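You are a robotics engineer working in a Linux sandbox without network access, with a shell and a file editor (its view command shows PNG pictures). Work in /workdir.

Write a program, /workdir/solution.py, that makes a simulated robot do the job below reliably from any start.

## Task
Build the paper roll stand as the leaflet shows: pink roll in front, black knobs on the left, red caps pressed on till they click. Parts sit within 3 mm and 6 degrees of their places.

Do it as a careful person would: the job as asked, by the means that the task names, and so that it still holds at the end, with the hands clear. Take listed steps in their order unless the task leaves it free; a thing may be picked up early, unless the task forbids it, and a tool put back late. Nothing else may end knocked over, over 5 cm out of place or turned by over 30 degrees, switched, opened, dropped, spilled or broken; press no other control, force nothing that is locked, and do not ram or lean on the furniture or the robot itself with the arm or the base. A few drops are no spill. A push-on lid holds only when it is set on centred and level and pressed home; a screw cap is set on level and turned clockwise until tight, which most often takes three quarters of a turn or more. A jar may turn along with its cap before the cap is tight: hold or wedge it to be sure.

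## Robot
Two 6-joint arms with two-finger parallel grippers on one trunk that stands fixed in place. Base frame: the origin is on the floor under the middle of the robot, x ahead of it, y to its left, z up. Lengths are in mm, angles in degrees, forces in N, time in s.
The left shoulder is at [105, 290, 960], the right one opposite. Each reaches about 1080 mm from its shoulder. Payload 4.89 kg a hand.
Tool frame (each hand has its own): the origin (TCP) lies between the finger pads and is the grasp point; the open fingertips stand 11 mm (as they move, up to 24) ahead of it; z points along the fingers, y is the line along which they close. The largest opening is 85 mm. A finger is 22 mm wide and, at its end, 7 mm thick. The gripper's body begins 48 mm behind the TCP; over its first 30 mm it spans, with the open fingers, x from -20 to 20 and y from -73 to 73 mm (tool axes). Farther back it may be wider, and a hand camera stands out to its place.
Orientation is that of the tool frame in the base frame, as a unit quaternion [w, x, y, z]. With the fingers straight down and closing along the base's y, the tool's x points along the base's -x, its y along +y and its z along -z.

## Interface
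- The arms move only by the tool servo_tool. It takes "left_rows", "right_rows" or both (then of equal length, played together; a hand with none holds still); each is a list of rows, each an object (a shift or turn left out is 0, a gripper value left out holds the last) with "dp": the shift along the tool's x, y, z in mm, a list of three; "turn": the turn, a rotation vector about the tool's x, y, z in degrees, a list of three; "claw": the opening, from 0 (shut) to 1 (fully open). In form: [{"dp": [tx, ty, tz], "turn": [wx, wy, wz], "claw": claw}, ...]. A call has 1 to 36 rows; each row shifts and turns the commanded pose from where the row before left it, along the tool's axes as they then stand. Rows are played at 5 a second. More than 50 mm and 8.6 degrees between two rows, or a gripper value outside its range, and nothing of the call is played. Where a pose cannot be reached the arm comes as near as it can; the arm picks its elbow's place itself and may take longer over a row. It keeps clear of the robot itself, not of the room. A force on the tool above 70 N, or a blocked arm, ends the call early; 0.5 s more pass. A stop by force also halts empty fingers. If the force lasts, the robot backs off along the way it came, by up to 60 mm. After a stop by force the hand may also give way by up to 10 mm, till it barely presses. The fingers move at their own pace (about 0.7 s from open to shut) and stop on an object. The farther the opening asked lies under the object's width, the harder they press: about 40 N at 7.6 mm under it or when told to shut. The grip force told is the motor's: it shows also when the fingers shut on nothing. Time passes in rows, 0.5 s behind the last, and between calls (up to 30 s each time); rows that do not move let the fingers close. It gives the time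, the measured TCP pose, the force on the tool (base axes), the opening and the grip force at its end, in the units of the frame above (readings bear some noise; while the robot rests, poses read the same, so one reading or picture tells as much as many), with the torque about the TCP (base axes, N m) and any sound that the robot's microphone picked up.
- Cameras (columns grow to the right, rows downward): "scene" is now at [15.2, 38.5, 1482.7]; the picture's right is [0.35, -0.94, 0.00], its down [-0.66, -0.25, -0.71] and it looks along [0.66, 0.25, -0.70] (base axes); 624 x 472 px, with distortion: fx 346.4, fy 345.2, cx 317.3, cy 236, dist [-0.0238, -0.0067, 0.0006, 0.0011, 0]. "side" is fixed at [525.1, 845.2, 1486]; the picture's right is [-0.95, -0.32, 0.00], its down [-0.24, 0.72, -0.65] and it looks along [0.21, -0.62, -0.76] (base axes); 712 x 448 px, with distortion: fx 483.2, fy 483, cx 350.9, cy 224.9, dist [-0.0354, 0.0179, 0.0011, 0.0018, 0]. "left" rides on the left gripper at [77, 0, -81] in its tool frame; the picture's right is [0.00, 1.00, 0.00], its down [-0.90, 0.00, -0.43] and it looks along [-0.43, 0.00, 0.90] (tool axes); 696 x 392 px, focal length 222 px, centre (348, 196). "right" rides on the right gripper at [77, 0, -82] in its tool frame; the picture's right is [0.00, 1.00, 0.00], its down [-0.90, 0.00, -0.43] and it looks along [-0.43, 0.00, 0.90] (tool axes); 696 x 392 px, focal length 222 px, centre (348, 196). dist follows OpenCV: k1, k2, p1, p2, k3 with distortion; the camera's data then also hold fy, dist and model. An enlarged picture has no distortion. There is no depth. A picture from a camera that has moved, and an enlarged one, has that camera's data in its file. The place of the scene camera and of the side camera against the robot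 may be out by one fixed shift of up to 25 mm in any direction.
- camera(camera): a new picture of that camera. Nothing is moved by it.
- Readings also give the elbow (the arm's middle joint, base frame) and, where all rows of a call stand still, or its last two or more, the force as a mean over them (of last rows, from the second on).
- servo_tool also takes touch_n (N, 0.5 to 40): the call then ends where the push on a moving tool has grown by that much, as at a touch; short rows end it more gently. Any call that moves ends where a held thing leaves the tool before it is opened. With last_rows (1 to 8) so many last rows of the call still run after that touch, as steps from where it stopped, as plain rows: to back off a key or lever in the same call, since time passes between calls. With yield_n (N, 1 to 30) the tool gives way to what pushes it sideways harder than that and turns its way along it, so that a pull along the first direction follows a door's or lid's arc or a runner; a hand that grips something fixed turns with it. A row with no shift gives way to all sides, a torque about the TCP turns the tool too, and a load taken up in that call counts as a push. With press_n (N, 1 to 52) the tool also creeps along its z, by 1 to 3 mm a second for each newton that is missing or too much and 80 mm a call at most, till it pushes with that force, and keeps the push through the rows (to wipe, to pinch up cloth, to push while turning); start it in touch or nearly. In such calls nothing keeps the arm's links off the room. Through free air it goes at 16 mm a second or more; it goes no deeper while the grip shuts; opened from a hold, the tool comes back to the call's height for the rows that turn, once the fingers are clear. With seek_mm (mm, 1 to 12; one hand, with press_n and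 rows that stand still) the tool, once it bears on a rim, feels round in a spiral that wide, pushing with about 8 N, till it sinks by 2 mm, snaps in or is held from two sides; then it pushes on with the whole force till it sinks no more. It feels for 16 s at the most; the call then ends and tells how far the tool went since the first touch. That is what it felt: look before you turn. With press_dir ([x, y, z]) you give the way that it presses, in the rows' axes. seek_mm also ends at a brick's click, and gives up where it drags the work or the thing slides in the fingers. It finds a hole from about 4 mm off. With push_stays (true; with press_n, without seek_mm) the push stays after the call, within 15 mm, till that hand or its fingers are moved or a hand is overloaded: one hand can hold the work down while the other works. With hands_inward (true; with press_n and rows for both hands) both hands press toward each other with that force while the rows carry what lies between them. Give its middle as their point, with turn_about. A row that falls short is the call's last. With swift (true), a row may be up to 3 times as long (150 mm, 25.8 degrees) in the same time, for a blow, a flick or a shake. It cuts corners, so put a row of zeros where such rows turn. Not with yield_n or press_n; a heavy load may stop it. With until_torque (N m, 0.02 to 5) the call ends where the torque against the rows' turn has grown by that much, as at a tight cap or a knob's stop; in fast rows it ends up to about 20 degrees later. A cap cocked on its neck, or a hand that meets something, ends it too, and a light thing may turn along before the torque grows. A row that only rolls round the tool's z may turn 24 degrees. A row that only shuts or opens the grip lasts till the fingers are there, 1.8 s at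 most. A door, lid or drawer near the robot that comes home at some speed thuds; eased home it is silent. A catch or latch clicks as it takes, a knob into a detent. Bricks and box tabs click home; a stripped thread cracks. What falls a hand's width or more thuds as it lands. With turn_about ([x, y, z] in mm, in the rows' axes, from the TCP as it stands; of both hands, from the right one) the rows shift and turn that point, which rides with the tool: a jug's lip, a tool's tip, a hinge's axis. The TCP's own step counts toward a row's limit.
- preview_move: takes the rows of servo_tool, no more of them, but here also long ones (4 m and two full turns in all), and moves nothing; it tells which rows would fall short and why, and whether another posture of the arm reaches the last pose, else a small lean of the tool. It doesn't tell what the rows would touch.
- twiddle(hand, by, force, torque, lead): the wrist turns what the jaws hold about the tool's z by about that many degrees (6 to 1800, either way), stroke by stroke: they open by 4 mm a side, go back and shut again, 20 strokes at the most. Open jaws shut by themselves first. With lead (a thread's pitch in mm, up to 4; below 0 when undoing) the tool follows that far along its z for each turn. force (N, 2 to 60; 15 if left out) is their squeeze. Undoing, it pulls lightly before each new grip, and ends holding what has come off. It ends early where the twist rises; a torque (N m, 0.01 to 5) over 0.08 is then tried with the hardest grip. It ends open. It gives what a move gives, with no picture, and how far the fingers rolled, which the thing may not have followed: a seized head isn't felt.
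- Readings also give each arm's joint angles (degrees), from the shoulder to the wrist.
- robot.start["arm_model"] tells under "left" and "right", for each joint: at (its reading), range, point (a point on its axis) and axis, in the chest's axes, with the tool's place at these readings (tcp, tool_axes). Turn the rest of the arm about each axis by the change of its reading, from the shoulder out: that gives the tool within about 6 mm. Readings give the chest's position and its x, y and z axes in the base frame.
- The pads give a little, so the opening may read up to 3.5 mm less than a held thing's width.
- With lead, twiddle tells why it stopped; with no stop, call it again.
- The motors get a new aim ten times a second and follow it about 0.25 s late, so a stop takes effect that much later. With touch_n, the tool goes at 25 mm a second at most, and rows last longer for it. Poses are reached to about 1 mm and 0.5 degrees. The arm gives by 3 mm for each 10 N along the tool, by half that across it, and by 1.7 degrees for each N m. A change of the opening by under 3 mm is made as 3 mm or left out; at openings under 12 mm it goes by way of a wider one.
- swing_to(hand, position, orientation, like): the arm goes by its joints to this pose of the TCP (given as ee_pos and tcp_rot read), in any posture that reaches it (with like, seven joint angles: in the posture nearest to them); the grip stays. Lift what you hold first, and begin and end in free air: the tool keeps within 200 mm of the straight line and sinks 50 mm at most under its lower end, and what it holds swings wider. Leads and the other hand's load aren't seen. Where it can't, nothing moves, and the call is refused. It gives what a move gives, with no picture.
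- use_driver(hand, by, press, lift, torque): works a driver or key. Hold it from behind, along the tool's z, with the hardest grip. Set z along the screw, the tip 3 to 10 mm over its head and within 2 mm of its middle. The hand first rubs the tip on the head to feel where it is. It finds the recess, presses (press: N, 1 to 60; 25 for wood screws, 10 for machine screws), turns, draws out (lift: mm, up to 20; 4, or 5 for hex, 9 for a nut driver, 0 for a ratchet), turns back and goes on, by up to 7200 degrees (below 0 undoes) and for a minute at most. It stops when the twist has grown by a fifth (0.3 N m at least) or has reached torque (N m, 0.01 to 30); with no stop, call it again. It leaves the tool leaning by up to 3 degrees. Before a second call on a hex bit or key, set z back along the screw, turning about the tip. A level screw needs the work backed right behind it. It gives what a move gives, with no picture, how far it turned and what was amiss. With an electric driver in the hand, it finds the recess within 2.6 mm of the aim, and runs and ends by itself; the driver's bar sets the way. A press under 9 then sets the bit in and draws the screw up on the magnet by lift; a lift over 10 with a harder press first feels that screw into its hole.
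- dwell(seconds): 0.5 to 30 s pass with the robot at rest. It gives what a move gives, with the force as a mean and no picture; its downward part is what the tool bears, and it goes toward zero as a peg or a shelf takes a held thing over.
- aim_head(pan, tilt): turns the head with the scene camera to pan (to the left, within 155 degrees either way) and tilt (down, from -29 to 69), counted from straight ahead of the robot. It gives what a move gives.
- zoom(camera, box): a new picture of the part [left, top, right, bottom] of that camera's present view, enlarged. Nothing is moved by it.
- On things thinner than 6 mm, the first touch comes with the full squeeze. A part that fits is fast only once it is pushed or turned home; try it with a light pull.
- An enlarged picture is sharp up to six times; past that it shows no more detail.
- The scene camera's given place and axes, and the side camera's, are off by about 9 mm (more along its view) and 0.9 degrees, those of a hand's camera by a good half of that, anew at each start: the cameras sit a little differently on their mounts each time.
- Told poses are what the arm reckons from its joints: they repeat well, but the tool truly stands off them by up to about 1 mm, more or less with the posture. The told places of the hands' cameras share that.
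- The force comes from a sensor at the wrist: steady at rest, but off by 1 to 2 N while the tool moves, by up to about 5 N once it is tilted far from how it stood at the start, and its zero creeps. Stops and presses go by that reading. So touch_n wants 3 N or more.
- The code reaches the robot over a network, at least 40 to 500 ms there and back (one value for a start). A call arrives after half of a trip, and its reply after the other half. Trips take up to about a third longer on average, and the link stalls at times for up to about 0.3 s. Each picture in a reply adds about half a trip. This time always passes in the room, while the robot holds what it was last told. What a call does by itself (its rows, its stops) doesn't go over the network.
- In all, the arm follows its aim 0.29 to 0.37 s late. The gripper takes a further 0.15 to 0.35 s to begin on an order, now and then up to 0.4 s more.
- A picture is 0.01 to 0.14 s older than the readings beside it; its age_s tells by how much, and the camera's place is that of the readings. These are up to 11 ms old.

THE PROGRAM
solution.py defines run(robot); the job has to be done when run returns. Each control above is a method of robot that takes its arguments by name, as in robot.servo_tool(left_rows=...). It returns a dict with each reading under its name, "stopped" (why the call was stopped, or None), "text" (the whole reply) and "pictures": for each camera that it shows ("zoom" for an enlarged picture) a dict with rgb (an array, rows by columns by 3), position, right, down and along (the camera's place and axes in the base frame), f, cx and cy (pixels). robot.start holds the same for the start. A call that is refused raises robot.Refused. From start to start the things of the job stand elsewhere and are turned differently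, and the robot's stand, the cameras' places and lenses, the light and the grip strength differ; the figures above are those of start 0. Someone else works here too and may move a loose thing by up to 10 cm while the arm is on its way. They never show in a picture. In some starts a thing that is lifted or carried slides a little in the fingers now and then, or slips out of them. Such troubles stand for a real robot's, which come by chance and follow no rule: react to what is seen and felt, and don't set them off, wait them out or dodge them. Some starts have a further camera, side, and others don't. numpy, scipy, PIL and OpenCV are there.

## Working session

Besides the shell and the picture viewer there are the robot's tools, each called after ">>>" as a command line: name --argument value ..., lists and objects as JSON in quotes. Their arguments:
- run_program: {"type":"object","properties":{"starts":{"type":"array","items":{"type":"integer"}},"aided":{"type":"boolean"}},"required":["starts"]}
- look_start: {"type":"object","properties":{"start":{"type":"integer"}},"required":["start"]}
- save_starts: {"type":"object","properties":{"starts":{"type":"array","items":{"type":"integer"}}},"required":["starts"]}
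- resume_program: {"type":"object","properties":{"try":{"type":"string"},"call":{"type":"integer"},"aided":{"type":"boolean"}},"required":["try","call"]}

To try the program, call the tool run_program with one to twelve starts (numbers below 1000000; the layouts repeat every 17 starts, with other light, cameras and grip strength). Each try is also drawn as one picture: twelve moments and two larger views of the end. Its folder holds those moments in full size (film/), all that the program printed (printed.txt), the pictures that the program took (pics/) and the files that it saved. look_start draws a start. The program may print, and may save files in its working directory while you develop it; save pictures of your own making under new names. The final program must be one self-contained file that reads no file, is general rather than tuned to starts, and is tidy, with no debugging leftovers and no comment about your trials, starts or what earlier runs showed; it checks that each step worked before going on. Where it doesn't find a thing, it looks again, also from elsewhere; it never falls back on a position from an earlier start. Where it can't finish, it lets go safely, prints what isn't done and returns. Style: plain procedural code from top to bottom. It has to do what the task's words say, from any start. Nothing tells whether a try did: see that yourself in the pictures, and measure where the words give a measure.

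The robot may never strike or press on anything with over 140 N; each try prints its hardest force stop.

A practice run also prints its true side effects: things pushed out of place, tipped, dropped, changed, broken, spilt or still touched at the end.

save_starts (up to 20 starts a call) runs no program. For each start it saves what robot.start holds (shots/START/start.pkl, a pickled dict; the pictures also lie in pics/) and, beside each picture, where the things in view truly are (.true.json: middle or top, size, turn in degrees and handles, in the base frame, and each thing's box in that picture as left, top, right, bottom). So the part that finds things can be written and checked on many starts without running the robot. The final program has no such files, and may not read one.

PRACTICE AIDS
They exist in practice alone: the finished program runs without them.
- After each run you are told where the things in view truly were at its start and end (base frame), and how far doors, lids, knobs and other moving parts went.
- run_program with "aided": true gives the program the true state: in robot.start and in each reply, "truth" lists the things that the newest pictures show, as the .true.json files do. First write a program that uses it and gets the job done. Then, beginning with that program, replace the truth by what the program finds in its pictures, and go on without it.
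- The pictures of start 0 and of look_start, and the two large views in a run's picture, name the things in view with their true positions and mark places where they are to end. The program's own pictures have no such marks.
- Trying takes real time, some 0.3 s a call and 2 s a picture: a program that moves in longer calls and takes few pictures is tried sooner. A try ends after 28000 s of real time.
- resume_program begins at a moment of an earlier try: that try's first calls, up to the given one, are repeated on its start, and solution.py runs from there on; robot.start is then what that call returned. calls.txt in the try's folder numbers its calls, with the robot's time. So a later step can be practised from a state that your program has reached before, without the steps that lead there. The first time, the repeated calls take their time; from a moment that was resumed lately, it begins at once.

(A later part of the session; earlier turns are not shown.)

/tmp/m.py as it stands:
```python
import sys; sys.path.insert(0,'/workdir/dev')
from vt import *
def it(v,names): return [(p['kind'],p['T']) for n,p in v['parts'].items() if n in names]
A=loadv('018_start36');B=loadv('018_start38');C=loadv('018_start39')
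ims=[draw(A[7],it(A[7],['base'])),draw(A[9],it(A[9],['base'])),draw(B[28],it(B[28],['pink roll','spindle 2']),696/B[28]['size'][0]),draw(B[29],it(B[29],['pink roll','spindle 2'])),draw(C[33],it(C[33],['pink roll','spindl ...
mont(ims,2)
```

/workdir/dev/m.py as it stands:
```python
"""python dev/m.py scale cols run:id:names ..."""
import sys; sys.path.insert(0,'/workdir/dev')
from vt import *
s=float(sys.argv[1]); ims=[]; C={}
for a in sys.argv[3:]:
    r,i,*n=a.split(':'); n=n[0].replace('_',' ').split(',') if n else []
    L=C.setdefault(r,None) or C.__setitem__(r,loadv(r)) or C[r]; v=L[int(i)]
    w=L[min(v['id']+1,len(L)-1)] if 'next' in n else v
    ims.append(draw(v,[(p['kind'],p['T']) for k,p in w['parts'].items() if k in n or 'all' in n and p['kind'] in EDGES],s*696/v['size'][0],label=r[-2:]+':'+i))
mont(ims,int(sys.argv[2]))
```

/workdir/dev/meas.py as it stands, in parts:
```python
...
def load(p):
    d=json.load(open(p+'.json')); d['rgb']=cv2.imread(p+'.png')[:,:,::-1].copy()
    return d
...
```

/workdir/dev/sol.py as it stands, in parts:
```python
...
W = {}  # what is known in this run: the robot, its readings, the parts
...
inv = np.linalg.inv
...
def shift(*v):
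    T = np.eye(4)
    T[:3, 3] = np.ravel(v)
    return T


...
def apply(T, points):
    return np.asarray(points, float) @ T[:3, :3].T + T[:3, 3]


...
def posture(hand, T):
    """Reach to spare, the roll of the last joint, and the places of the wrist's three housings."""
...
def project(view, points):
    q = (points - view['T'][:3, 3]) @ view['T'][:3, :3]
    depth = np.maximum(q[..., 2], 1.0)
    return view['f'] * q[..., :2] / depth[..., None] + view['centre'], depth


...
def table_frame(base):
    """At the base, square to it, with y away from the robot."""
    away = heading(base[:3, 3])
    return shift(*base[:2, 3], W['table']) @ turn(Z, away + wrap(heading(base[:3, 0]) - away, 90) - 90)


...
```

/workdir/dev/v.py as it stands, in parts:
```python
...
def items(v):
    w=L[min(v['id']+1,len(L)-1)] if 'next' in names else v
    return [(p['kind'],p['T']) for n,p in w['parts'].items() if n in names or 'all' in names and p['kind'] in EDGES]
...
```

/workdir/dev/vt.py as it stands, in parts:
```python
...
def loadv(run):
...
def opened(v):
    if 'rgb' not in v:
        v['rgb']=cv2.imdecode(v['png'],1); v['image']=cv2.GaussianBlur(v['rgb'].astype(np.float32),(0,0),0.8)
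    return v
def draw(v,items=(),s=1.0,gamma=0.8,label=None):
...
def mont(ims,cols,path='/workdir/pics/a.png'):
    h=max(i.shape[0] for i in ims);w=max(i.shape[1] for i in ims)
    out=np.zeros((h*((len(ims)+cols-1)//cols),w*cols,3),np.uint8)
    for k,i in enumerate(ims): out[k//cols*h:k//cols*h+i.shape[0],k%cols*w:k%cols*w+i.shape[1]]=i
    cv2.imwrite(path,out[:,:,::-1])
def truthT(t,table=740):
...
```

```bash
cd /workdir; python dev/m.py 1.0 2 030_start113:107:cap_2,next 030_start113:108:cap_2,next 030_start113:109:cap_2 030_start113:93:cap_2; sed -n 1,202p src/d_search.py
```

```text
# ---------------------------------------------------------------- finding the parts

COLOURS = {  # hue from, hue to, least saturation, with the table taken as grey
    'base': (8, 40, 0.22), 'side': (22, 46, 0.25), 'brown': (22, 46, 0.3), 'bar': (195, 240, 0.3),
    'pink': (318, 358, 0.3), 'cap': (-9, 14, 0.38)}
CORE = {  # points well inside a part, where a picture must show its colour; the first is its middle
    'base': [(x, y, 24) for x in (0, -55, 55) for y in (0, -80, 80)],
    'side': [(0, 0, 47), (0, 0, 85)] + [(0, y * s, z) for y, z in ((72, 15), (40, 12), (45, 58)) for s in BOTH],
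    'bar': [(x, 0, 13) for x in (0, -98, 98, -60, 60, -30, 30)],
    'pink': [(0, 0, 0)] + [(x, y, 0) for x in (-45, 45, 0) for y in (-17, 17)],
    'spindle': [(-10, 0, 0), (-10, 6, 0), (-10, -6, 0), (-14, 0, 0)],
    'cap': [(11, 0, 0), (16, 0, 0), (6, 0, 0), (11, 6, 0), (11, -6, 0), (11, 0, 6), (11, 0, -6)]}
CORE['brown'] = CORE['pink']
LIES = {  # the ways a part can rest on the table, each with the turn after which it looks the same
    'base': [(np.eye(4), 180)],
    'side': [(np.eye(4), 180), (shift(0, 0, 10) @ turn(Y, 90), 360)],
    'bar': [(np.eye(4), 180), (shift(0, 0, 6) @ turn(X, 90), 360), (shift(0, 0, 22) @ turn(X, 180), 180)],
    'pink': [(shift(0, 0, 33), 180), (shift(0, 0, 26), 180)],
    'spindle': [(shift(0, 0, 22), 360), (shift(0, 0, 13) @ turn(Y, 1.4), 360)],
    'cap': [(turn(Y, -90), 1), (shift(0, 0, 13), 360), (shift(0, 0, 22) @ turn(Y, 90), 1)]}
LIES['brown'] = LIES['pink']
SPINS = {'side': range(0, 91, 15), 'bar': range(0, 181, 45)}  # on other things: turns about a part's long axis
TILTS = {'side': (0, -13, 13), 'bar': (0, -12, 12, -24, 24), 'spindle': (0, -8, 8, -16, 16, -24, 24),  # and its slopes
         'pink': (0, 12, 24, 36, 90), 'brown': (0, 12, 24, 36, 90), 'cap': (-90, 0, 90)}
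GOOD_FIT = {'base': 0.4, 'side': 0.45, 'bar': 0.35, 'pink': 0.45, 'brown': 0.45, 'spindle': 0.45, 'cap': 0.5}


def table_white(views):
    """The colour of the bare table in a camera's pictures: the middle one of their dull pixels."""
    colours = np.vstack([v['image'][:int(0.7 * v['size'][1]):4, ::4].reshape(-1, 3) for v in views]) + 1
    white = np.median(colours, 0)
    for _ in range(2):
        balanced = colours / white
        dull = (balanced.min(1) > 0.82 * balanced.max(1)) & (balanced.min(1) > 0.6)
        white = np.median(colours[dull], 0) if dull.any() else white
    return white


def covered(view, solids, T):
    """The pixels that solids at T cover."""
    mask = np.zeros(view['size'][::-1], np.uint8)
    for solid in solids:
        pixels, depth = project(view, apply(T, skin([solid], 10)))
        if (depth > 8).sum() > 2:
            cv2.fillConvexPoly(mask, cv2.convexHull(np.rint(pixels[depth > 8]).astype(np.int32)), 1)
    return mask > 0


def gripper_mask(view):
    if 'gripper' not in view:
        view['gripper'] = covered(view, gripper_solids(view['opening']) if view['hand'] else [], view.get('tool'))
    return view['gripper']


def colour_map(view, kind):
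    """1 where the picture has the part's colour, -1 where it shows bare table, else 0."""
    if ('colour', kind) not in view:
        white = view['white'] if 'white' in view else W[view['hand']]['white']
        hue, strength, value = cv2.split(cv2.cvtColor(view['image'] / white.astype(np.float32), cv2.COLOR_RGB2HSV))
        if kind == 'spindle':
            own = (value < 0.62) & (strength < 0.3)
        else:
            low, high, least = COLOURS[kind]
            own = ((hue - low) % 360 < high - low) & (strength > least) & (value > 0.25)
        bare = (strength < (0.25 if kind == 'spindle' else 0.16)) & (value > 0.7)
        view['colour', kind] = (own.astype(np.int8) - bare) * ~gripper_mask(view)
    return view['colour', kind]


def colour_at(view, kind, points):
    pixels = project(view, points)[0]
    return sample(view, colour_map(view, kind), pixels) * in_picture(view, pixels)


def colour_agrees(kind, T, views, least=0.5):
    """Whether the views show a part's colour at T and no bare table; the gloss on a knob looks like table."""
    marks = np.array([colour_at(view, kind, apply(T, CORE[kind])) for view in views])
    return (marks > 0).any(0).mean() >= least and (marks < 0).mean() <= (0.5 if kind == 'spindle' else 0.13)


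def is_taken(points):
    taken = np.zeros(len(points), bool)
    for part in W['parts'].values():
        if part['kind'] in EDGES:
            taken |= distance(SOLIDS[part['kind']], apply(inv(part['T']), points)) < 2
    return taken


def without_known(kind, view):
    """The view without the colour of a kind where known parts of that colour account for it."""
    colours = colour_map(view, kind).copy()
    for part in W['parts'].values():
        if part['kind'] == kind or {kind, part['kind']} in ({'side', 'brown'}, {'pink', 'cap'}):
            colours[covered(view, SOLIDS[part['kind']], part['T']) & (colours > 0)] = 0
    return {**view, ('colour', kind): colours}


def spots_round(middle, radius, step):
    grid = np.arange(-radius, radius + 1, step)
    offsets = np.stack(np.meshgrid(grid, grid, [0]), -1).reshape(-1, 3)
    return offsets[norm(offsets, axis=1) < radius] + [middle[0], middle[1], W['table']]


def coloured(kind, views, points, witnesses):
    """Those points, outside the known parts, at which so many views show the kind's colour and none bare table."""
    marks = np.array([colour_at(view, kind, points) for view in views])
    points = points[((marks > 0).sum(0) >= witnesses) & (marks >= 0).all(0)]
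    return points[~is_taken(points)]


def guesses(kind, views, middles, lie, yaws, witnesses):
    """Poses, with their scores, of a part that lies in the given way with its middle at one of the points."""
    found = []
    for yaw in yaws if len(middles) else ():
        T = turn(Z, yaw) @ shift(-apply(lie, CORE[kind][0])) @ lie
        alive, misses = middles, np.zeros(len(middles))
        for point in apply(T, CORE[kind][1:]):
            marks = np.array([colour_at(view, kind, alive + point) for view in views])
            misses = misses + ((marks > 0).sum(0) < witnesses) + 2 * (marks < 0).any(0)
            alive, misses = alive[misses < 3], misses[misses < 3]
        for x in (15, 60, 100, 140, 185) if kind == 'spindle' else ():
            alive = alive[np.any([colour_at(view, kind, alive + apply(T, [x, 0, 0])) < 0 for view in views], 0)]
        cells = np.floor(alive[:, :2] / 140) @ [1, 100]
        for cell in np.unique(cells):
            group = alive[cells == cell]
            centre = group.mean(0)
            score, count = np.zeros(len(group)), 0
            for view in views:
                points, directions = own_edges(kind, shift(centre) @ T, view)
                pixels = project(view, points)[0]
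                keep = np.flatnonzero(in_picture(view, pixels) & ~sample(view, gripper_mask(view), pixels))
                keep = keep[::1 + len(points) // 110]
                if len(keep):
                    score += edge_scores(view, points[keep], directions[keep], group - centre, 1.4)
                    count += len(keep)
            found += [(score[k] / (count + 50), shift(group[k]) @ T) for k in np.argsort(-score)[:3]]
    return found


def best_of(kind, found, most):
    """The best guesses that differ from each other."""
    chosen = []
    for _, T in sorted(found, key=lambda item: -item[0])[:400]:
        if len(chosen) < most and all(norm(apply(T, CORE[kind]) - apply(C, CORE[kind]), axis=1).max() > 9 for C in chosen):
            chosen.append(T)
    if kind == 'spindle':  # the gloss and the shadow along the shaft mislead about its heading
        chosen += [T @ turn(Z, a) for T in chosen[:3] for a in np.arange(-4.5, 5)]
    return chosen


def resting(kind, views, spots, lies):
    """Likely poses of a part that rests on the table in one of the given ways."""
    poses = []
    for lie, period in lies:
        middles = coloured(kind, views, spots + apply(lie, CORE[kind][0]) * Z, 1)
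        poses += best_of(kind, guesses(kind, views, middles, lie, np.arange(0, period, 1.5 if kind == 'spindle' else 3), 1), 10)
    return poses


def propped(kind, views, spots):
    """Likely poses of a part that has fallen onto other things."""
    middles = np.vstack([coloured(kind, views, spots[k % 3::3] + height * Z, 2) for k, height in enumerate(range(10, 139, 4))])
    long, across = (Y, X) if kind == 'side' else (X, Y)
    poses = []
    for spin in SPINS.get(kind, [0]):
        found = [guess for tilt in TILTS[kind]
                 for guess in guesses(kind, views, middles, turn(across, tilt) @ turn(long, spin), range(0, 360, 4), 2)]
        poses += best_of(kind, found, 4 if kind in SPINS else 10)
    return poses


def search(name, views, spots, least, fallen=False, sure=0.65):
    """Looks for a part over the spots and enters it if at least that share of its edges agree; else gives false.

    A fallen part is also sought on top of other things, unless a sure fit puts it on the table.
    """
    def possible(T):
        return not is_taken(apply(T, CORE[kind])).any() and apply(T, SKIN[kind])[:, 2].min() > W['table'] - 4

    def fitted(poses, freedom, rounds, handicap):
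        for T in filter(possible, poses):
            for reaches in rounds:
                T, agree = fit(kind, T, views, freedom, (), shift(apply(T, CORE[kind][0])), reaches)
            if possible(T) and colour_agrees(kind, T, views):
                witnesses = sum((colour_at(view, kind, apply(T, CORE[kind])) > 0).mean() > 0.3 for view in views)
                yield agree - handicap + 0.2 * (witnesses > 1), agree, T

    kind = KIND[name]
    W['parts'].pop(name, None)
    views = [without_known(kind, view) for view in views]
    poses = resting(kind, views, spots, LIES[kind][:3 if fallen else 1])
    fits = list(fitted(poses, ON_LEVEL if name in ROLLS else ON_TABLE, [FINE], 0))
    if fallen and not any(agree > sure for _, agree, _ in fits):
        fits += fitted(propped(kind, views, spots), ANY_WAY, [(9, 7, 5, 5), FINE], 0.1)
    _, agree, T = max(fits, key=lambda result: result[0], default=(0, 0, None))
    log('search', name, *([] if T is None else [T[:3, 3], 'up', T[2, :3]]), np.sort([f[1] for f in fits])[::-1][:10])  # DEV
    DEV['fits'] = fits  # DEV
    if agree >= least:
        W['parts'][name] = {'kind': kind, 'T': T}
    return name in W['parts']
```

View /workdir/pics/a.png

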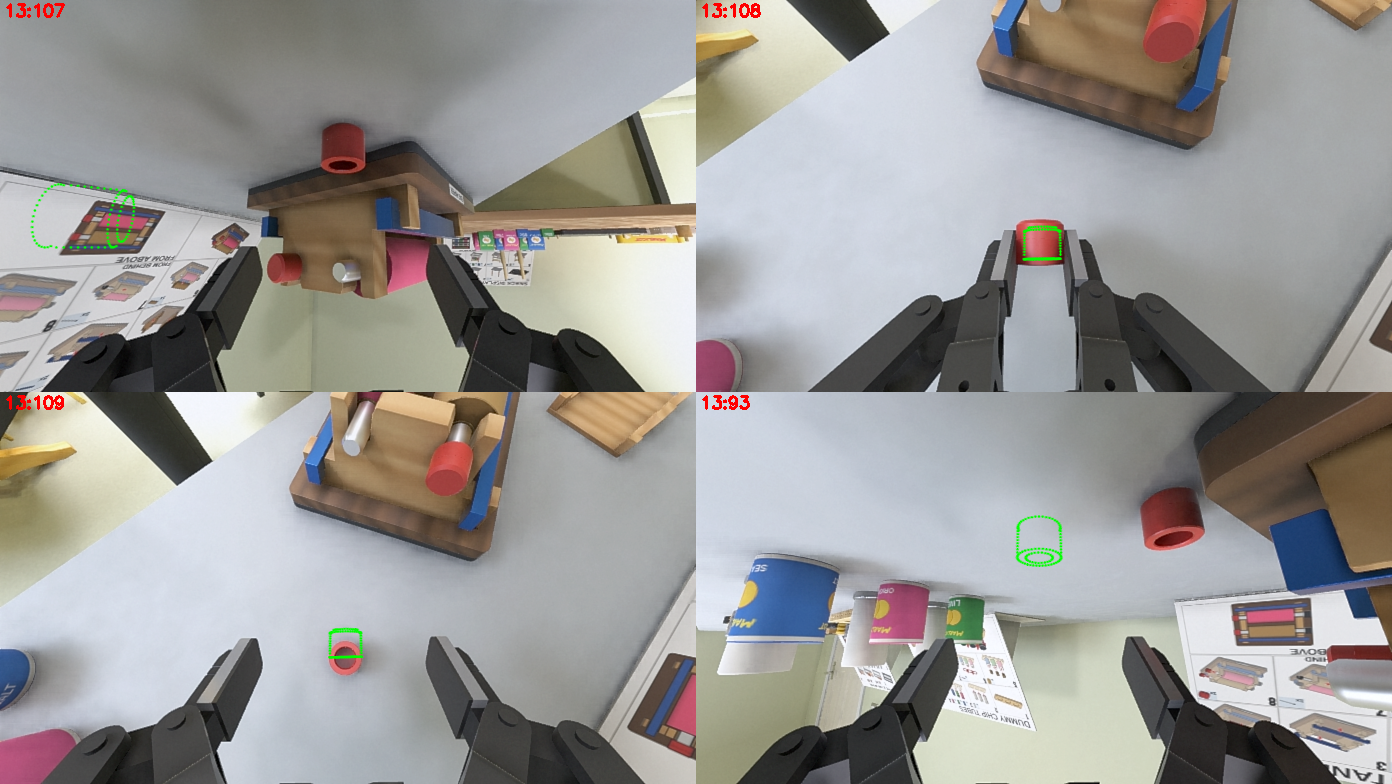

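```bash
cd /workdir; grep -n "^\[1\(09[3-9]\|1[0-2][0-9]\)|" runs/030_start113/log.txt | cut -c1-330; cat > /tmp/t2.py <<'E'
import sys; sys.path.insert(0,'/workdir/dev')
from vt import *
L=loadv('030_start113')
for i in (107,108,109):
    v=L[i]; print(i,v['n'],v['table']); print(v['tool']); print(v['parts']['cap 2']['T'])
v=L[108]
im=draw(v,[('cap',v['parts']['cap 2']['T'])],4)
cv2.imwrite('pics/a.png',im[700:1250,1050:1700,::-1])
E
python /tmp/t2.py; grep -h "slid \|slide free" runs/02[5-9]*/log.txt | cut -c1-150 | head -30
```

```text
365:[1093|454] track cap 2 [ 0.03  0.27 -1.72] [-0.  0.  0.] 0.87 view 107
366:[1098|456]     right {'touch_n': 6} [ 545.2 -590.1  766.2] F [0.2 2.6 3.7] w 34.7 
367:[1100|457] closed 25.9 F [0.8 1.7 3.5] 29.7
368:[1102|458] lifted cap 2 F [0.7 1.9 2.7] [-0.34, 0.34, -0.19]
369:[1112|462] in hand cap 2 [ 1.74  0.   -3.83] [ 0.   -2.71  0.  ] 0.86 view 108
370:[1116|464]     right {'touch_n': 4} [ 592.9 -705.9  776.4] F [ 0.9 -0.7  6.8] w 25.6 stopped in row 2 (right hand): the force on the tool changed by as much as was asked
371:[1122|468] track cap 2 [-12.55  -4.81   0.  ] [-0.    0.    4.23] 0.32 view 109
372:[1122|468] TROUBLE cap 2 did not stay where it was laid
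107 454 739.3310000657327
[[  -0.53   -0.53    0.66  542.9 ]
 [  -0.33    0.85    0.41 -590.7 ]
 [  -0.78   -0.     -0.63  821.2 ]
 [   0.      0.      0.      1.  ]]
[[   0.02    0.53   -0.85  555.17]
 [   0.01   -0.85   -0.53 -583.41]
 [  -1.      0.     -0.02  760.65]
 [   0.      0.      0.      1.  ]]
108 462 739.3310000657327
[[   0.01    1.      0.    591.4 ]
 [   0.77   -0.01    0.64 -707.2 ]
 [   0.64   -0.     -0.77  808.5 ]
 [   0.      0.      0.      1.  ]]
[[   0.     -1.     -0.    591.44]
 [   1.      0.      0.   -701.43]
 [  -0.     -0.      1.    794.85]
 [   0.      0.      0.      1.  ]]
109 468 739.3310000657327
[[   0.01    1.      0.    592.3 ]
 [   0.73   -0.01    0.68 -705.8 ]
 [   0.68   -0.     -0.73  836.  ]
 [   0.      0.      0.      1.  ]]
[[   0.01   -1.     -0.    592.23]
 [   1.      0.01    0.   -701.03]
 [  -0.      0.      1.    752.33]
 [   0.      0.      0.      1.  ]]
[205|91] slide free bar 2 [-14.4  31.9   0. ] left [708.72 214.76 774.98] [ 0.  0. -1.]
[229|95]    slid [ 0.2 -0.6  0.7]
[250|105] slide free bar 2 [-14.41  31.9    0.  ] left [708.13 215.57 774.98] [ 0.  0. -1.]
[273|109]    slid [0.3 0.3 0.2]
[294|119] slide free bar 2 [-14.38  31.91   0.  ] left [706.66 220.88 775.68] [ 0.  0. -1.]
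[320|123]    slid [ 0.5 -0.4  0.3]
[377|144] slide free bar 2 [-20.4  -28.44  -0.  ] left [705.29 222.99 775.1 ] [ 0.  0. -1.]
[400|148]    slid [ 0.6  0.3 -0.3]
[424|158] slide free bar 2 [-20.45 -28.4   -0.  ] left [704.06 221.18 775.1 ] [ 0.  0. -1.]
[449|162]    slid [ 0.8 -0.4 -0.2]
[473|172] slide free bar 2 [-20.43 -28.42  -0.  ] left [703.23 220.33 775.1 ] [ 0.  0. -1.]
[496|176]    slid [ 0.7  0.  -0.4]
[295|117] slide free bar 2 [47.32 51.58 -0.  ] right [ 665.18 -407.68  774.93] [ 0.  0. -1.]
[317|121]    slid [ 0.  -0.3 -0.2]
[332|131] slide free bar 2 [47.46 51.46 -0.  ] right [ 674.05 -396.93  774.93] [ 0.  0. -1.]
[355|135]    slid [-0.1 -0.8  0. ]
```

View /workdir/pics/a.png

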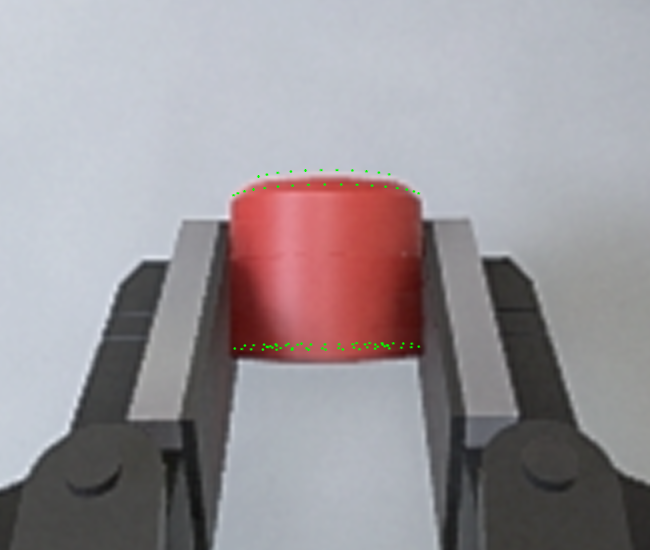

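```bash
cd /workdir; ls shots | head -30; python - <<'E'
import json,glob
for d in sorted(glob.glob('shots/*'))[:3]:
    for f in glob.glob(d+'/pics/*scene*.true.json'):
        j=json.load(open(f)); j=j if isinstance(j,list) else j.get('things',j)
        print(d,sorted({t['name'] for t in j}))
E
ls runs/030_start113/film; python dev/m.py 1.0 2 030_start113:110 030_start113:111 030_start113:112 030_start113:113
```

```text
0
1
10
11
12
13
14
15
16
2
3
4
5
6
7
77
8
9
shots/0 ['blue sleeve', 'brown bag paper roll', 'notched bar', 'pink bag paper roll', 'pink sleeve', 'plain tube', 'roll stand base', 'slotted side', 'spindle', 'spindle cap', 'spindle rest']
shots/1 ['brown bag paper roll', 'notched bar', 'pink bag paper roll', 'roll cradle', 'roll stand base', 'slotted side', 'spindle', 'spindle cap', 'spindle rest']
shots/10 ['blue sleeve', 'brown bag paper roll', 'notched bar', 'pink bag paper roll', 'roll stand base', 'slotted side', 'spindle', 'spindle cap', 'spindle rest']
00_0s.png
01_69s.png
02_125s.png
03_209s.png
04_322s.png
05_457s.png
06_571s.png
07_793s.png
08_1093s.png
09_1362s.png
10_1595s.png
11_1812s.png
```

View /workdir/pics/a.png

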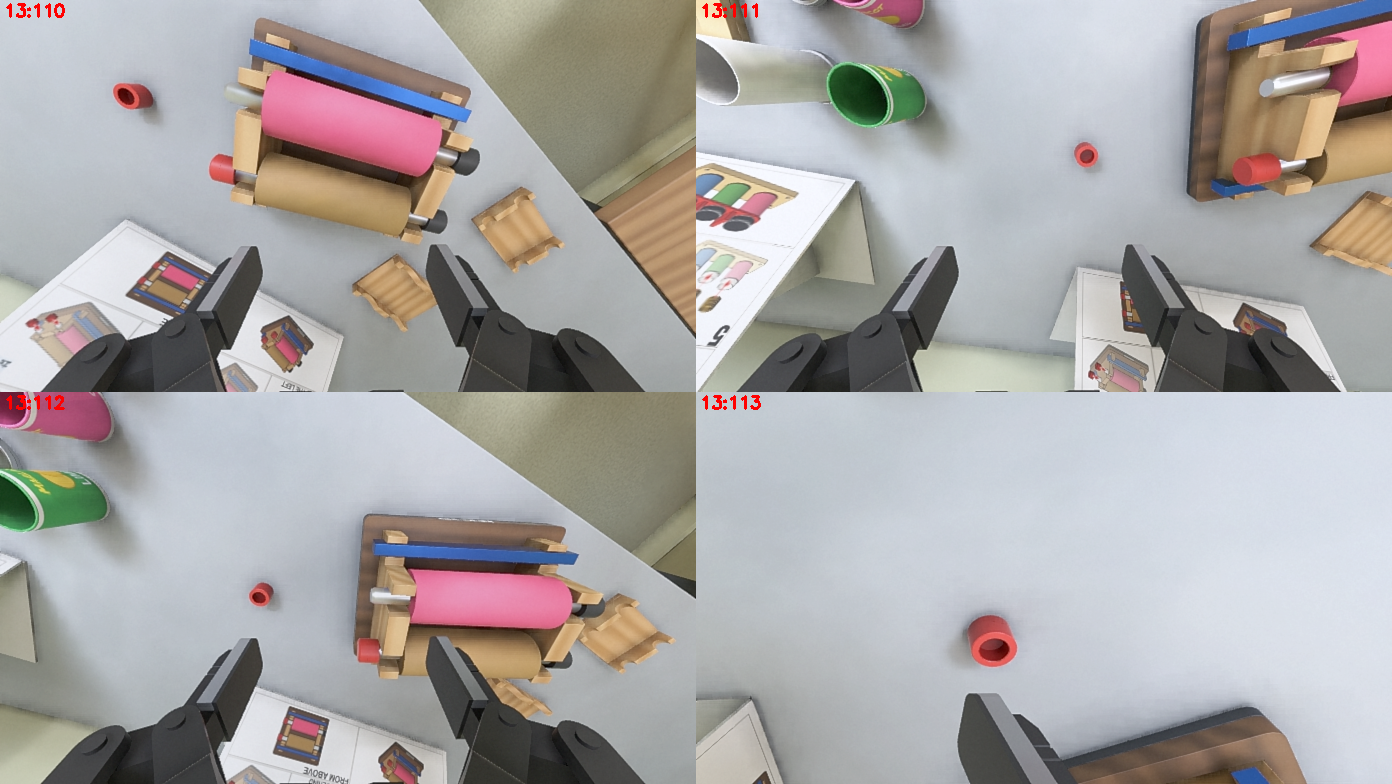

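```bash
cd /workdir; cat > /tmp/t3.py <<'E'
import sys,json,glob,pickle; sys.path.insert(0,'/workdir/dev')
from vt import *
S=pickle.load(open('runs/030_start113/W_rolls.pkl','rb')); W.update(S)
L=loadv('030_start113'); T=shift(0,0,-32)@L[108]['tool']
tf=W['table frame']; print('extent',W['extent'])
print('tcp',apply(inv(tf),T[:3,3]))
for p in posture('right',T)[2]: print(p,apply(inv(tf),p))
print({n:apply(inv(tf),p['T'][:3,3]) for n,p in W['parts'].items() if n.startswith(('things','leaf'))})
for d in range(17):
    th={}
    for f in glob.glob(f'shots/{d}/pics/*.true.json'):
        j=json.load(open(f)); j=j if isinstance(j,list) else j.get('things',j)
        for t in j: th[t['name'],tuple(np.round(t['centre']))]=t
    b=[t for t in th.values() if t['name']=='roll stand base'][0]; W['table']=740
    F=table_frame(truthT(b)[1])
    o=[(t['name'],apply(inv(F),t['centre']).round().tolist(),t.get('size')) for t in th.values() if truthT(t)[0] is None]
    print(d,o[:4])
E
python /tmp/t3.py
```

```text
extent (array([-364.85, -238.52,   -0.  ]), array([298.08, 115.  ,  95.  ]))
tcp [252.7   11.58  37.1 ]
[ 591.14 -862.58  962.03] [362.21 121.81 222.63]
[ 538.33 -797.43 1016.51] [353.9   38.37 277.11]
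[ 434.24 -881.81 1016.51] [487.24  25.09 277.11]
{'leaflet': array([  0., 140.,   0.]), 'things on the right': array([368.08,   0.  ,   0.  ]), 'things on the left': array([-484.85,    0.  ,    0.  ])}
0 [('blue sleeve', [463.0, -145.0, 34.0], [51.0, 51.0, 68.0]), ('pink sleeve', [461.0, -57.0, 34.0], [51.0, 51.0, 68.0]), ('plain tube', [548.0, -143.0, 47.0], [51.0, 51.0, 95.0]), ('plain tube', [546.0, -55.0, 47.0], [51.0, 51.0, 95.0])]
1 []
2 [('blue sleeve', [433.0, -194.0, 34.0], [51.0, 51.0, 68.0]), ('pink sleeve', [433.0, -106.0, 34.0], [51.0, 51.0, 68.0]), ('plain tube', [518.0, -194.0, 47.0], [51.0, 51.0, 95.0])]
3 [('blue sleeve', [448.0, -249.0, 34.0], [51.0, 51.0, 68.0]), ('pink sleeve', [456.0, -161.0, 34.0], [51.0, 51.0, 68.0]), ('plain tube', [533.0, -256.0, 47.0], [51.0, 51.0, 95.0])]
4 [('blue sleeve', [454.0, -231.0, 34.0], [51.0, 51.0, 68.0]), ('pink sleeve', [461.0, -144.0, 34.0], [51.0, 51.0, 68.0]), ('plain tube', [538.0, -239.0, 47.0], [51.0, 51.0, 95.0])]
5 [('blue sleeve', [433.0, -231.0, 34.0], [51.0, 51.0, 68.0]), ('pink sleeve', [444.0, -143.0, 34.0], [51.0, 51.0, 68.0]), ('plain tube', [518.0, -241.0, 47.0], [51.0, 51.0, 95.0])]
6 [('blue sleeve', [466.0, -220.0, 34.0], [51.0, 51.0, 68.0]), ('pink sleeve', [469.0, -132.0, 34.0], [51.0, 51.0, 68.0]), ('plain tube', [551.0, -223.0, 47.0], [51.0, 51.0, 95.0]), ('plain tube', [554.0, -135.0, 47.0], [51.0, 51.0, 95.0])]
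7 [('blue sleeve', [488.0, -143.0, 34.0], [51.0, 51.0, 68.0]), ('pink sleeve', [475.0, -55.0, 34.0], [51.0, 51.0, 68.0]), ('plain tube', [572.0, -131.0, 47.0], [51.0, 51.0, 95.0]), ('green sleeve', [463.0, 32.0, 34.0], [51.0, 51.0, 68.0])]
8 [('blue sleeve', [437.0, -196.0, 34.0], [51.0, 51.0, 68.0]), ('pink sleeve', [444.0, -108.0, 34.0], [51.0, 51.0, 68.0]), ('plain tube', [521.0, -203.0, 47.0], [51.0, 51.0, 95.0]), ('plain tube', [529.0, -116.0, 47.0], [51.0, 51.0, 95.0])]
9 [('blue sleeve', [450.0, -172.0, 34.0], [51.0, 51.0, 68.0]), ('pink sleeve', [451.0, -84.0, 34.0], [51.0, 51.0, 68.0]), ('green sleeve', [453.0, 4.0, 34.0], [51.0, 51.0, 68.0]), ('plain tube', [534.0, -173.0, 47.0], [51.0, 51.0, 95.0])]
10 [('blue sleeve', [484.0, -120.0, 34.0], [51.0, 51.0, 68.0])]
11 [('blue sleeve', [467.0, -191.0, 34.0], [51.0, 51.0, 68.0]), ('pink sleeve', [466.0, -103.0, 34.0], [51.0, 51.0, 68.0]), ('plain tube', [552.0, -191.0, 47.0], [51.0, 51.0, 95.0])]
12 [('blue sleeve', [459.0, -172.0, 34.0], [51.0, 51.0, 68.0]), ('pink sleeve', [454.0, -84.0, 34.0], [51.0, 51.0, 68.0]), ('plain tube', [544.0, -168.0, 47.0], [51.0, 51.0, 95.0])]
13 [('blue sleeve', [475.0, -175.0, 34.0], [51.0, 51.0, 68.0]), ('pink sleeve', [470.0, -88.0, 34.0], [51.0, 51.0, 68.0]), ('plain tube', [560.0, -171.0, 47.0], [51.0, 51.0, 95.0]), ('plain tube', [555.0, -83.0, 47.0], [51.0, 51.0, 95.0])]
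14 [('blue sleeve', [436.0, -187.0, 34.0], [51.0, 51.0, 68.0]), ('plain tube', [521.0, -190.0, 47.0], [51.0, 51.0, 95.0]), ('pink sleeve', [439.0, -99.0, 34.0], [51.0, 51.0, 68.0])]
15 [('blue sleeve', [453.0, -130.0, 34.0], [51.0, 51.0, 68.0]), ('pink sleeve', [449.0, -43.0, 34.0], [51.0, 51.0, 68.0]), ('plain tube', [538.0, -126.0, 47.0], [51.0, 51.0, 95.0]), ('plain tube', [534.0, -38.0, 47.0], [51.0, 51.0, 95.0])]
16 [('blue sleeve', [466.0, -180.0, 34.0], [51.0, 51.0, 68.0]), ('pink sleeve', [469.0, -92.0, 34.0], [51.0, 51.0, 68.0]), ('green sleeve', [472.0, -4.0, 34.0], [51.0, 51.0, 68.0]), ('plain tube', [551.0, -183.0, 47.0], [51.0, 51.0, 95.0])]
```

```bash
cd /workdir; cat > /tmp/t4.py <<'E'
import sys,json,glob,pickle; sys.path.insert(0,'/workdir/dev')
from vt import *
ims=[]
for r in sorted(glob.glob('runs/028_*'))[:9]+['runs/030_start113','runs/030_start128','runs/030_start112']:
    L=loadv('/workdir/'+r); 
    S=[v for v in L[:10] if v['hand'] and v['f']<230]
    v0=[v for v in L if 'leaflet' in v['parts']][0]; tf=v0['parts']['leaflet']['T']@shift(0,-140,0)
    v=opened(S[4])
    xs,ys=np.meshgrid(np.arange(150,650,1.5),np.arange(300,-150,-1.5))
    P=apply(tf,np.stack([xs,ys,0*xs],-1)); px=project(v,P)[0].astype(np.float32)
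    im=cv2.remap(v['rgb'],px[...,0],px[...,1],cv2.INTER_LINEAR)
    for x in range(200,650,100): cv2.line(im,(int((x-150)/1.5),0),(int((x-150)/1.5),300),(255,255,0),1)
    for y in range(-100,300,100): cv2.line(im,(0,int((300-y)/1.5)),(340,int((300-y)/1.5)),(255,0,0) if y==0 else (255,255,0),1)
    xr=apply(inv(tf),v0['parts']['things on the right']['T'][:3,3])[0]
    cv2.line(im,(int((xr-150)/1.5),0),(int((xr-150)/1.5),300),(0,255,0),1)
    cv2.putText(im,r[-3:],(4,16),0,.55,(255,0,0),2); ims.append(im)
mont(ims,4)
E
python /tmp/t4.py
```

```text
(no output)
```

View /workdir/pics/a.png

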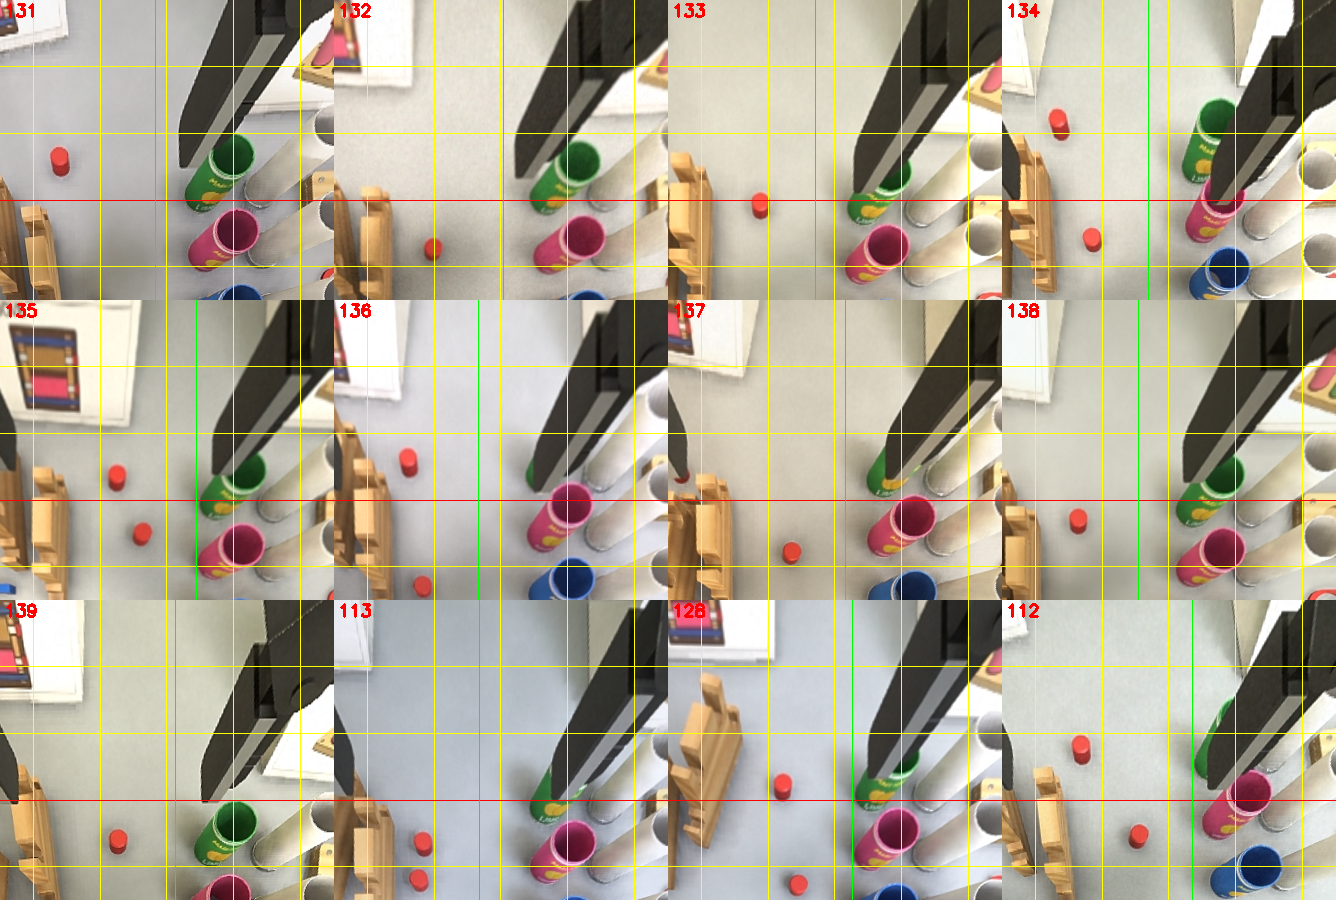

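```bash
cd /workdir; grep -l "would meet" runs/0[12]*/log.txt | head -20; grep -h "out of reach" runs/02[0-8]*/log.txt | cut -c1-250 | head; cat dev/ed.py; cat dev/dry.py | head -80
```

```text
def sub(path, old, new, count=1):
    path='/workdir/src/'+path; s=open(path).read(); assert old in s, (path, old); open(path,'w').write(s.replace(old,new,count))
def cut(path, start, end=None, new=''):
    path='/workdir/src/'+path; s=open(path).read(); i=s.index(start); j=s.index(end,i) if end else len(s); open(path,'w').write(s[:i]+new+s[j:])
import sys,json,glob,pickle,time,io,os,traceback
sys.path.insert(0,'/workdir/dev')
import numpy as np, sol
from sol import *
from vt import truthT
def things(k):
    out=[]
    for f in sorted(glob.glob(f'/workdir/shots/{k}/pics/*.true.json')):
        for t in json.load(open(f))['things']:
            if not any(t['name']==o['name'] and norm(np.subtract(t['centre'],o['centre']))<5 for o in out): out.append(t)
    return out
class Fake:
    class Refused(Exception): pass
    def __init__(s,start):
        s.start=start; s.T={}; s.w={h:85. for h in HANDS}; s.t=0
        for h in HANDS:
            w,x,y,z=start[h+'_tcp_rot']; T=shift(start[h+'_ee_pos']); T[:3,:3]=Rotation.from_quat([x,y,z,w]).as_matrix(); s.T[h]=T
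    def servo_tool(s,**a):
        for h in HANDS:
            for r in a.get(h+'_rows',[]):
                assert norm(r.get('dp',[0,0,0]))<=50 and norm(r.get('turn',[0,0,0]))<=8.6, r
                s.T[h]=s.T[h]@shift(r.get('dp',[0,0,0]))@turn(r.get('turn',[0,0,0])); s.t+=.2
                assert posture(h,s.T[h])[0]>-3, ('out of reach',h,posture(h,s.T[h])[0])
                if 'claw' in r:
                    w=85*r['claw']; s.w[h]=w+9 if (w<s.w[h] and round(w+9,1) in (20,12,52,16,26,21.5,50.7,22)) else w
        s.t+=.7
        d={'stopped':None,'text':'heard: snap' if len([k for k in a if 'rows' in k])==2 else '','t':s.t}
        for h in HANDS:
            x,y,z,w=Rotation.from_matrix(s.T[h][:3,:3]).as_quat()
            d.update({h+'_ee_pos':s.T[h][:3,3].tolist(),h+'_tcp_rot':[w,x,y,z],h+'_gripper_width':s.w[h],h+'_force':[0,0,0],h+'_grip_force':0,h+'_wrist_torque':[0,0,0]})
        return d
def fake_survey(k,move=np.eye(4)):
    P=W['parts']; th=things(k)
    for t in th:
        kind,T=truthT(t)
        if kind is None or kind in('rest','cradle'): continue
        name=next(n for n in NAMES[kind] if n not in P); P[name]={'kind':kind,'T':move@T}
    tf=table_frame(pose_of('base'))
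    for n in NAMES['spindle']:
        if n in P and pose_of(n)[:3,0]@tf[:3,0]<0: P[n]['T']=pose_of(n)@shift(182,0,0)@turn(Z,180)
    if 'spindle 2' not in P and 'spindle 1' in P: P['spindle 2']={'kind':'spindle','T':pose_of('spindle 1')@shift(0,48,0)}
    assert all(n in P for n in KIND),[n for n in KIND if n not in P]
    hand=min(HANDS,key=lambda h:norm(pose_of('base')[:3,3]-shoulder(h)))
    W['table frame']=tf; W['hull']=ConvexHull(np.vstack([apply(pose_of(n),SKIN[KIND[n]])[:,:2] for n in KIND])).equations
    mark_surroundings(); W['hands']=hand,other(hand); park(other(hand))
    travel(hand, drawn_in(hand, frame(apply(tf,(0,-100,230)), -Z, -tf[:3, 0]), 20), 85)
    log('labelposes',[(round((pose_of('base')@turn(Z,a))[:3,1]@tf[:3,1],1),label_pose(hand,pose_of('base')@turn(Z,a),230) is not None) for a in (0,180)])
def fake_knob(roll):
    W['parts'][W['threaded'][roll]]=e=sys._getframe(2).f_locals['entry']
    return -70-(inv(pose_of(roll))@e['T'])[0,3]
def dry(k,move=np.eye(4),tag=None):
    W.clear(); tag=tag or k
    DEV.update(log=open(f'/workdir/dry/{tag}.txt','w'),n=0,strict=True)
    sol.survey=lambda: fake_survey(k,move); sol.survey.__name__='survey'
    sol.snap=lambda *a,**k: {}
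    sol.track=lambda *a,**k: True
    sol.track_stand=lambda v: v.update(levelled=np.eye(4)) is None
    sol.track_in_hand=sol.colour_agrees=lambda *a,**k: True
    sol.find_knob=lambda roll,spindle,views: fake_knob(roll)
    sol.table_white=lambda v: 1
    sol.save_state=lambda t: log('STATE',t)
    sol.dev_call=lambda *a: None
    t0=time.process_time(); r=Fake(pickle.load(open(f'/workdir/shots/{k}/start.pkl','rb')))
    start_up(r); msg='ok'
    so=sys.stdout; sys.stdout=io.StringIO()
    try: sol.build()
    except Trouble as e: msg='TROUBLE '+str(e)+' @'+'>'.join(f.name for f in traceback.extract_tb(e.__traceback__)[3:])
    except Exception as e: msg='CRASH '+repr(e)+' @'+'>'.join(f'{f.name}:{f.lineno}' for f in traceback.extract_tb(e.__traceback__)[3:])
    sys.stdout=so
    txt=open(f'/workdir/dry/{tag}.txt').read()
    return f"{tag} {W.get('hands',['?'])[0]} built {len(W['built'])} drags {txt.count('] drag')} t {r.t:.0f} cpu {time.process_time()-t0:.0f} {msg}"
if __name__=='__main__':
    os.makedirs('/workdir/dry',exist_ok=True)
    from multiprocessing import Pool
    ks=[int(a) for a in sys.argv[1:]] or range(17)
    with Pool(2) as p:
        for l in p.imap(dry,ks): print(l,flush=True)
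```

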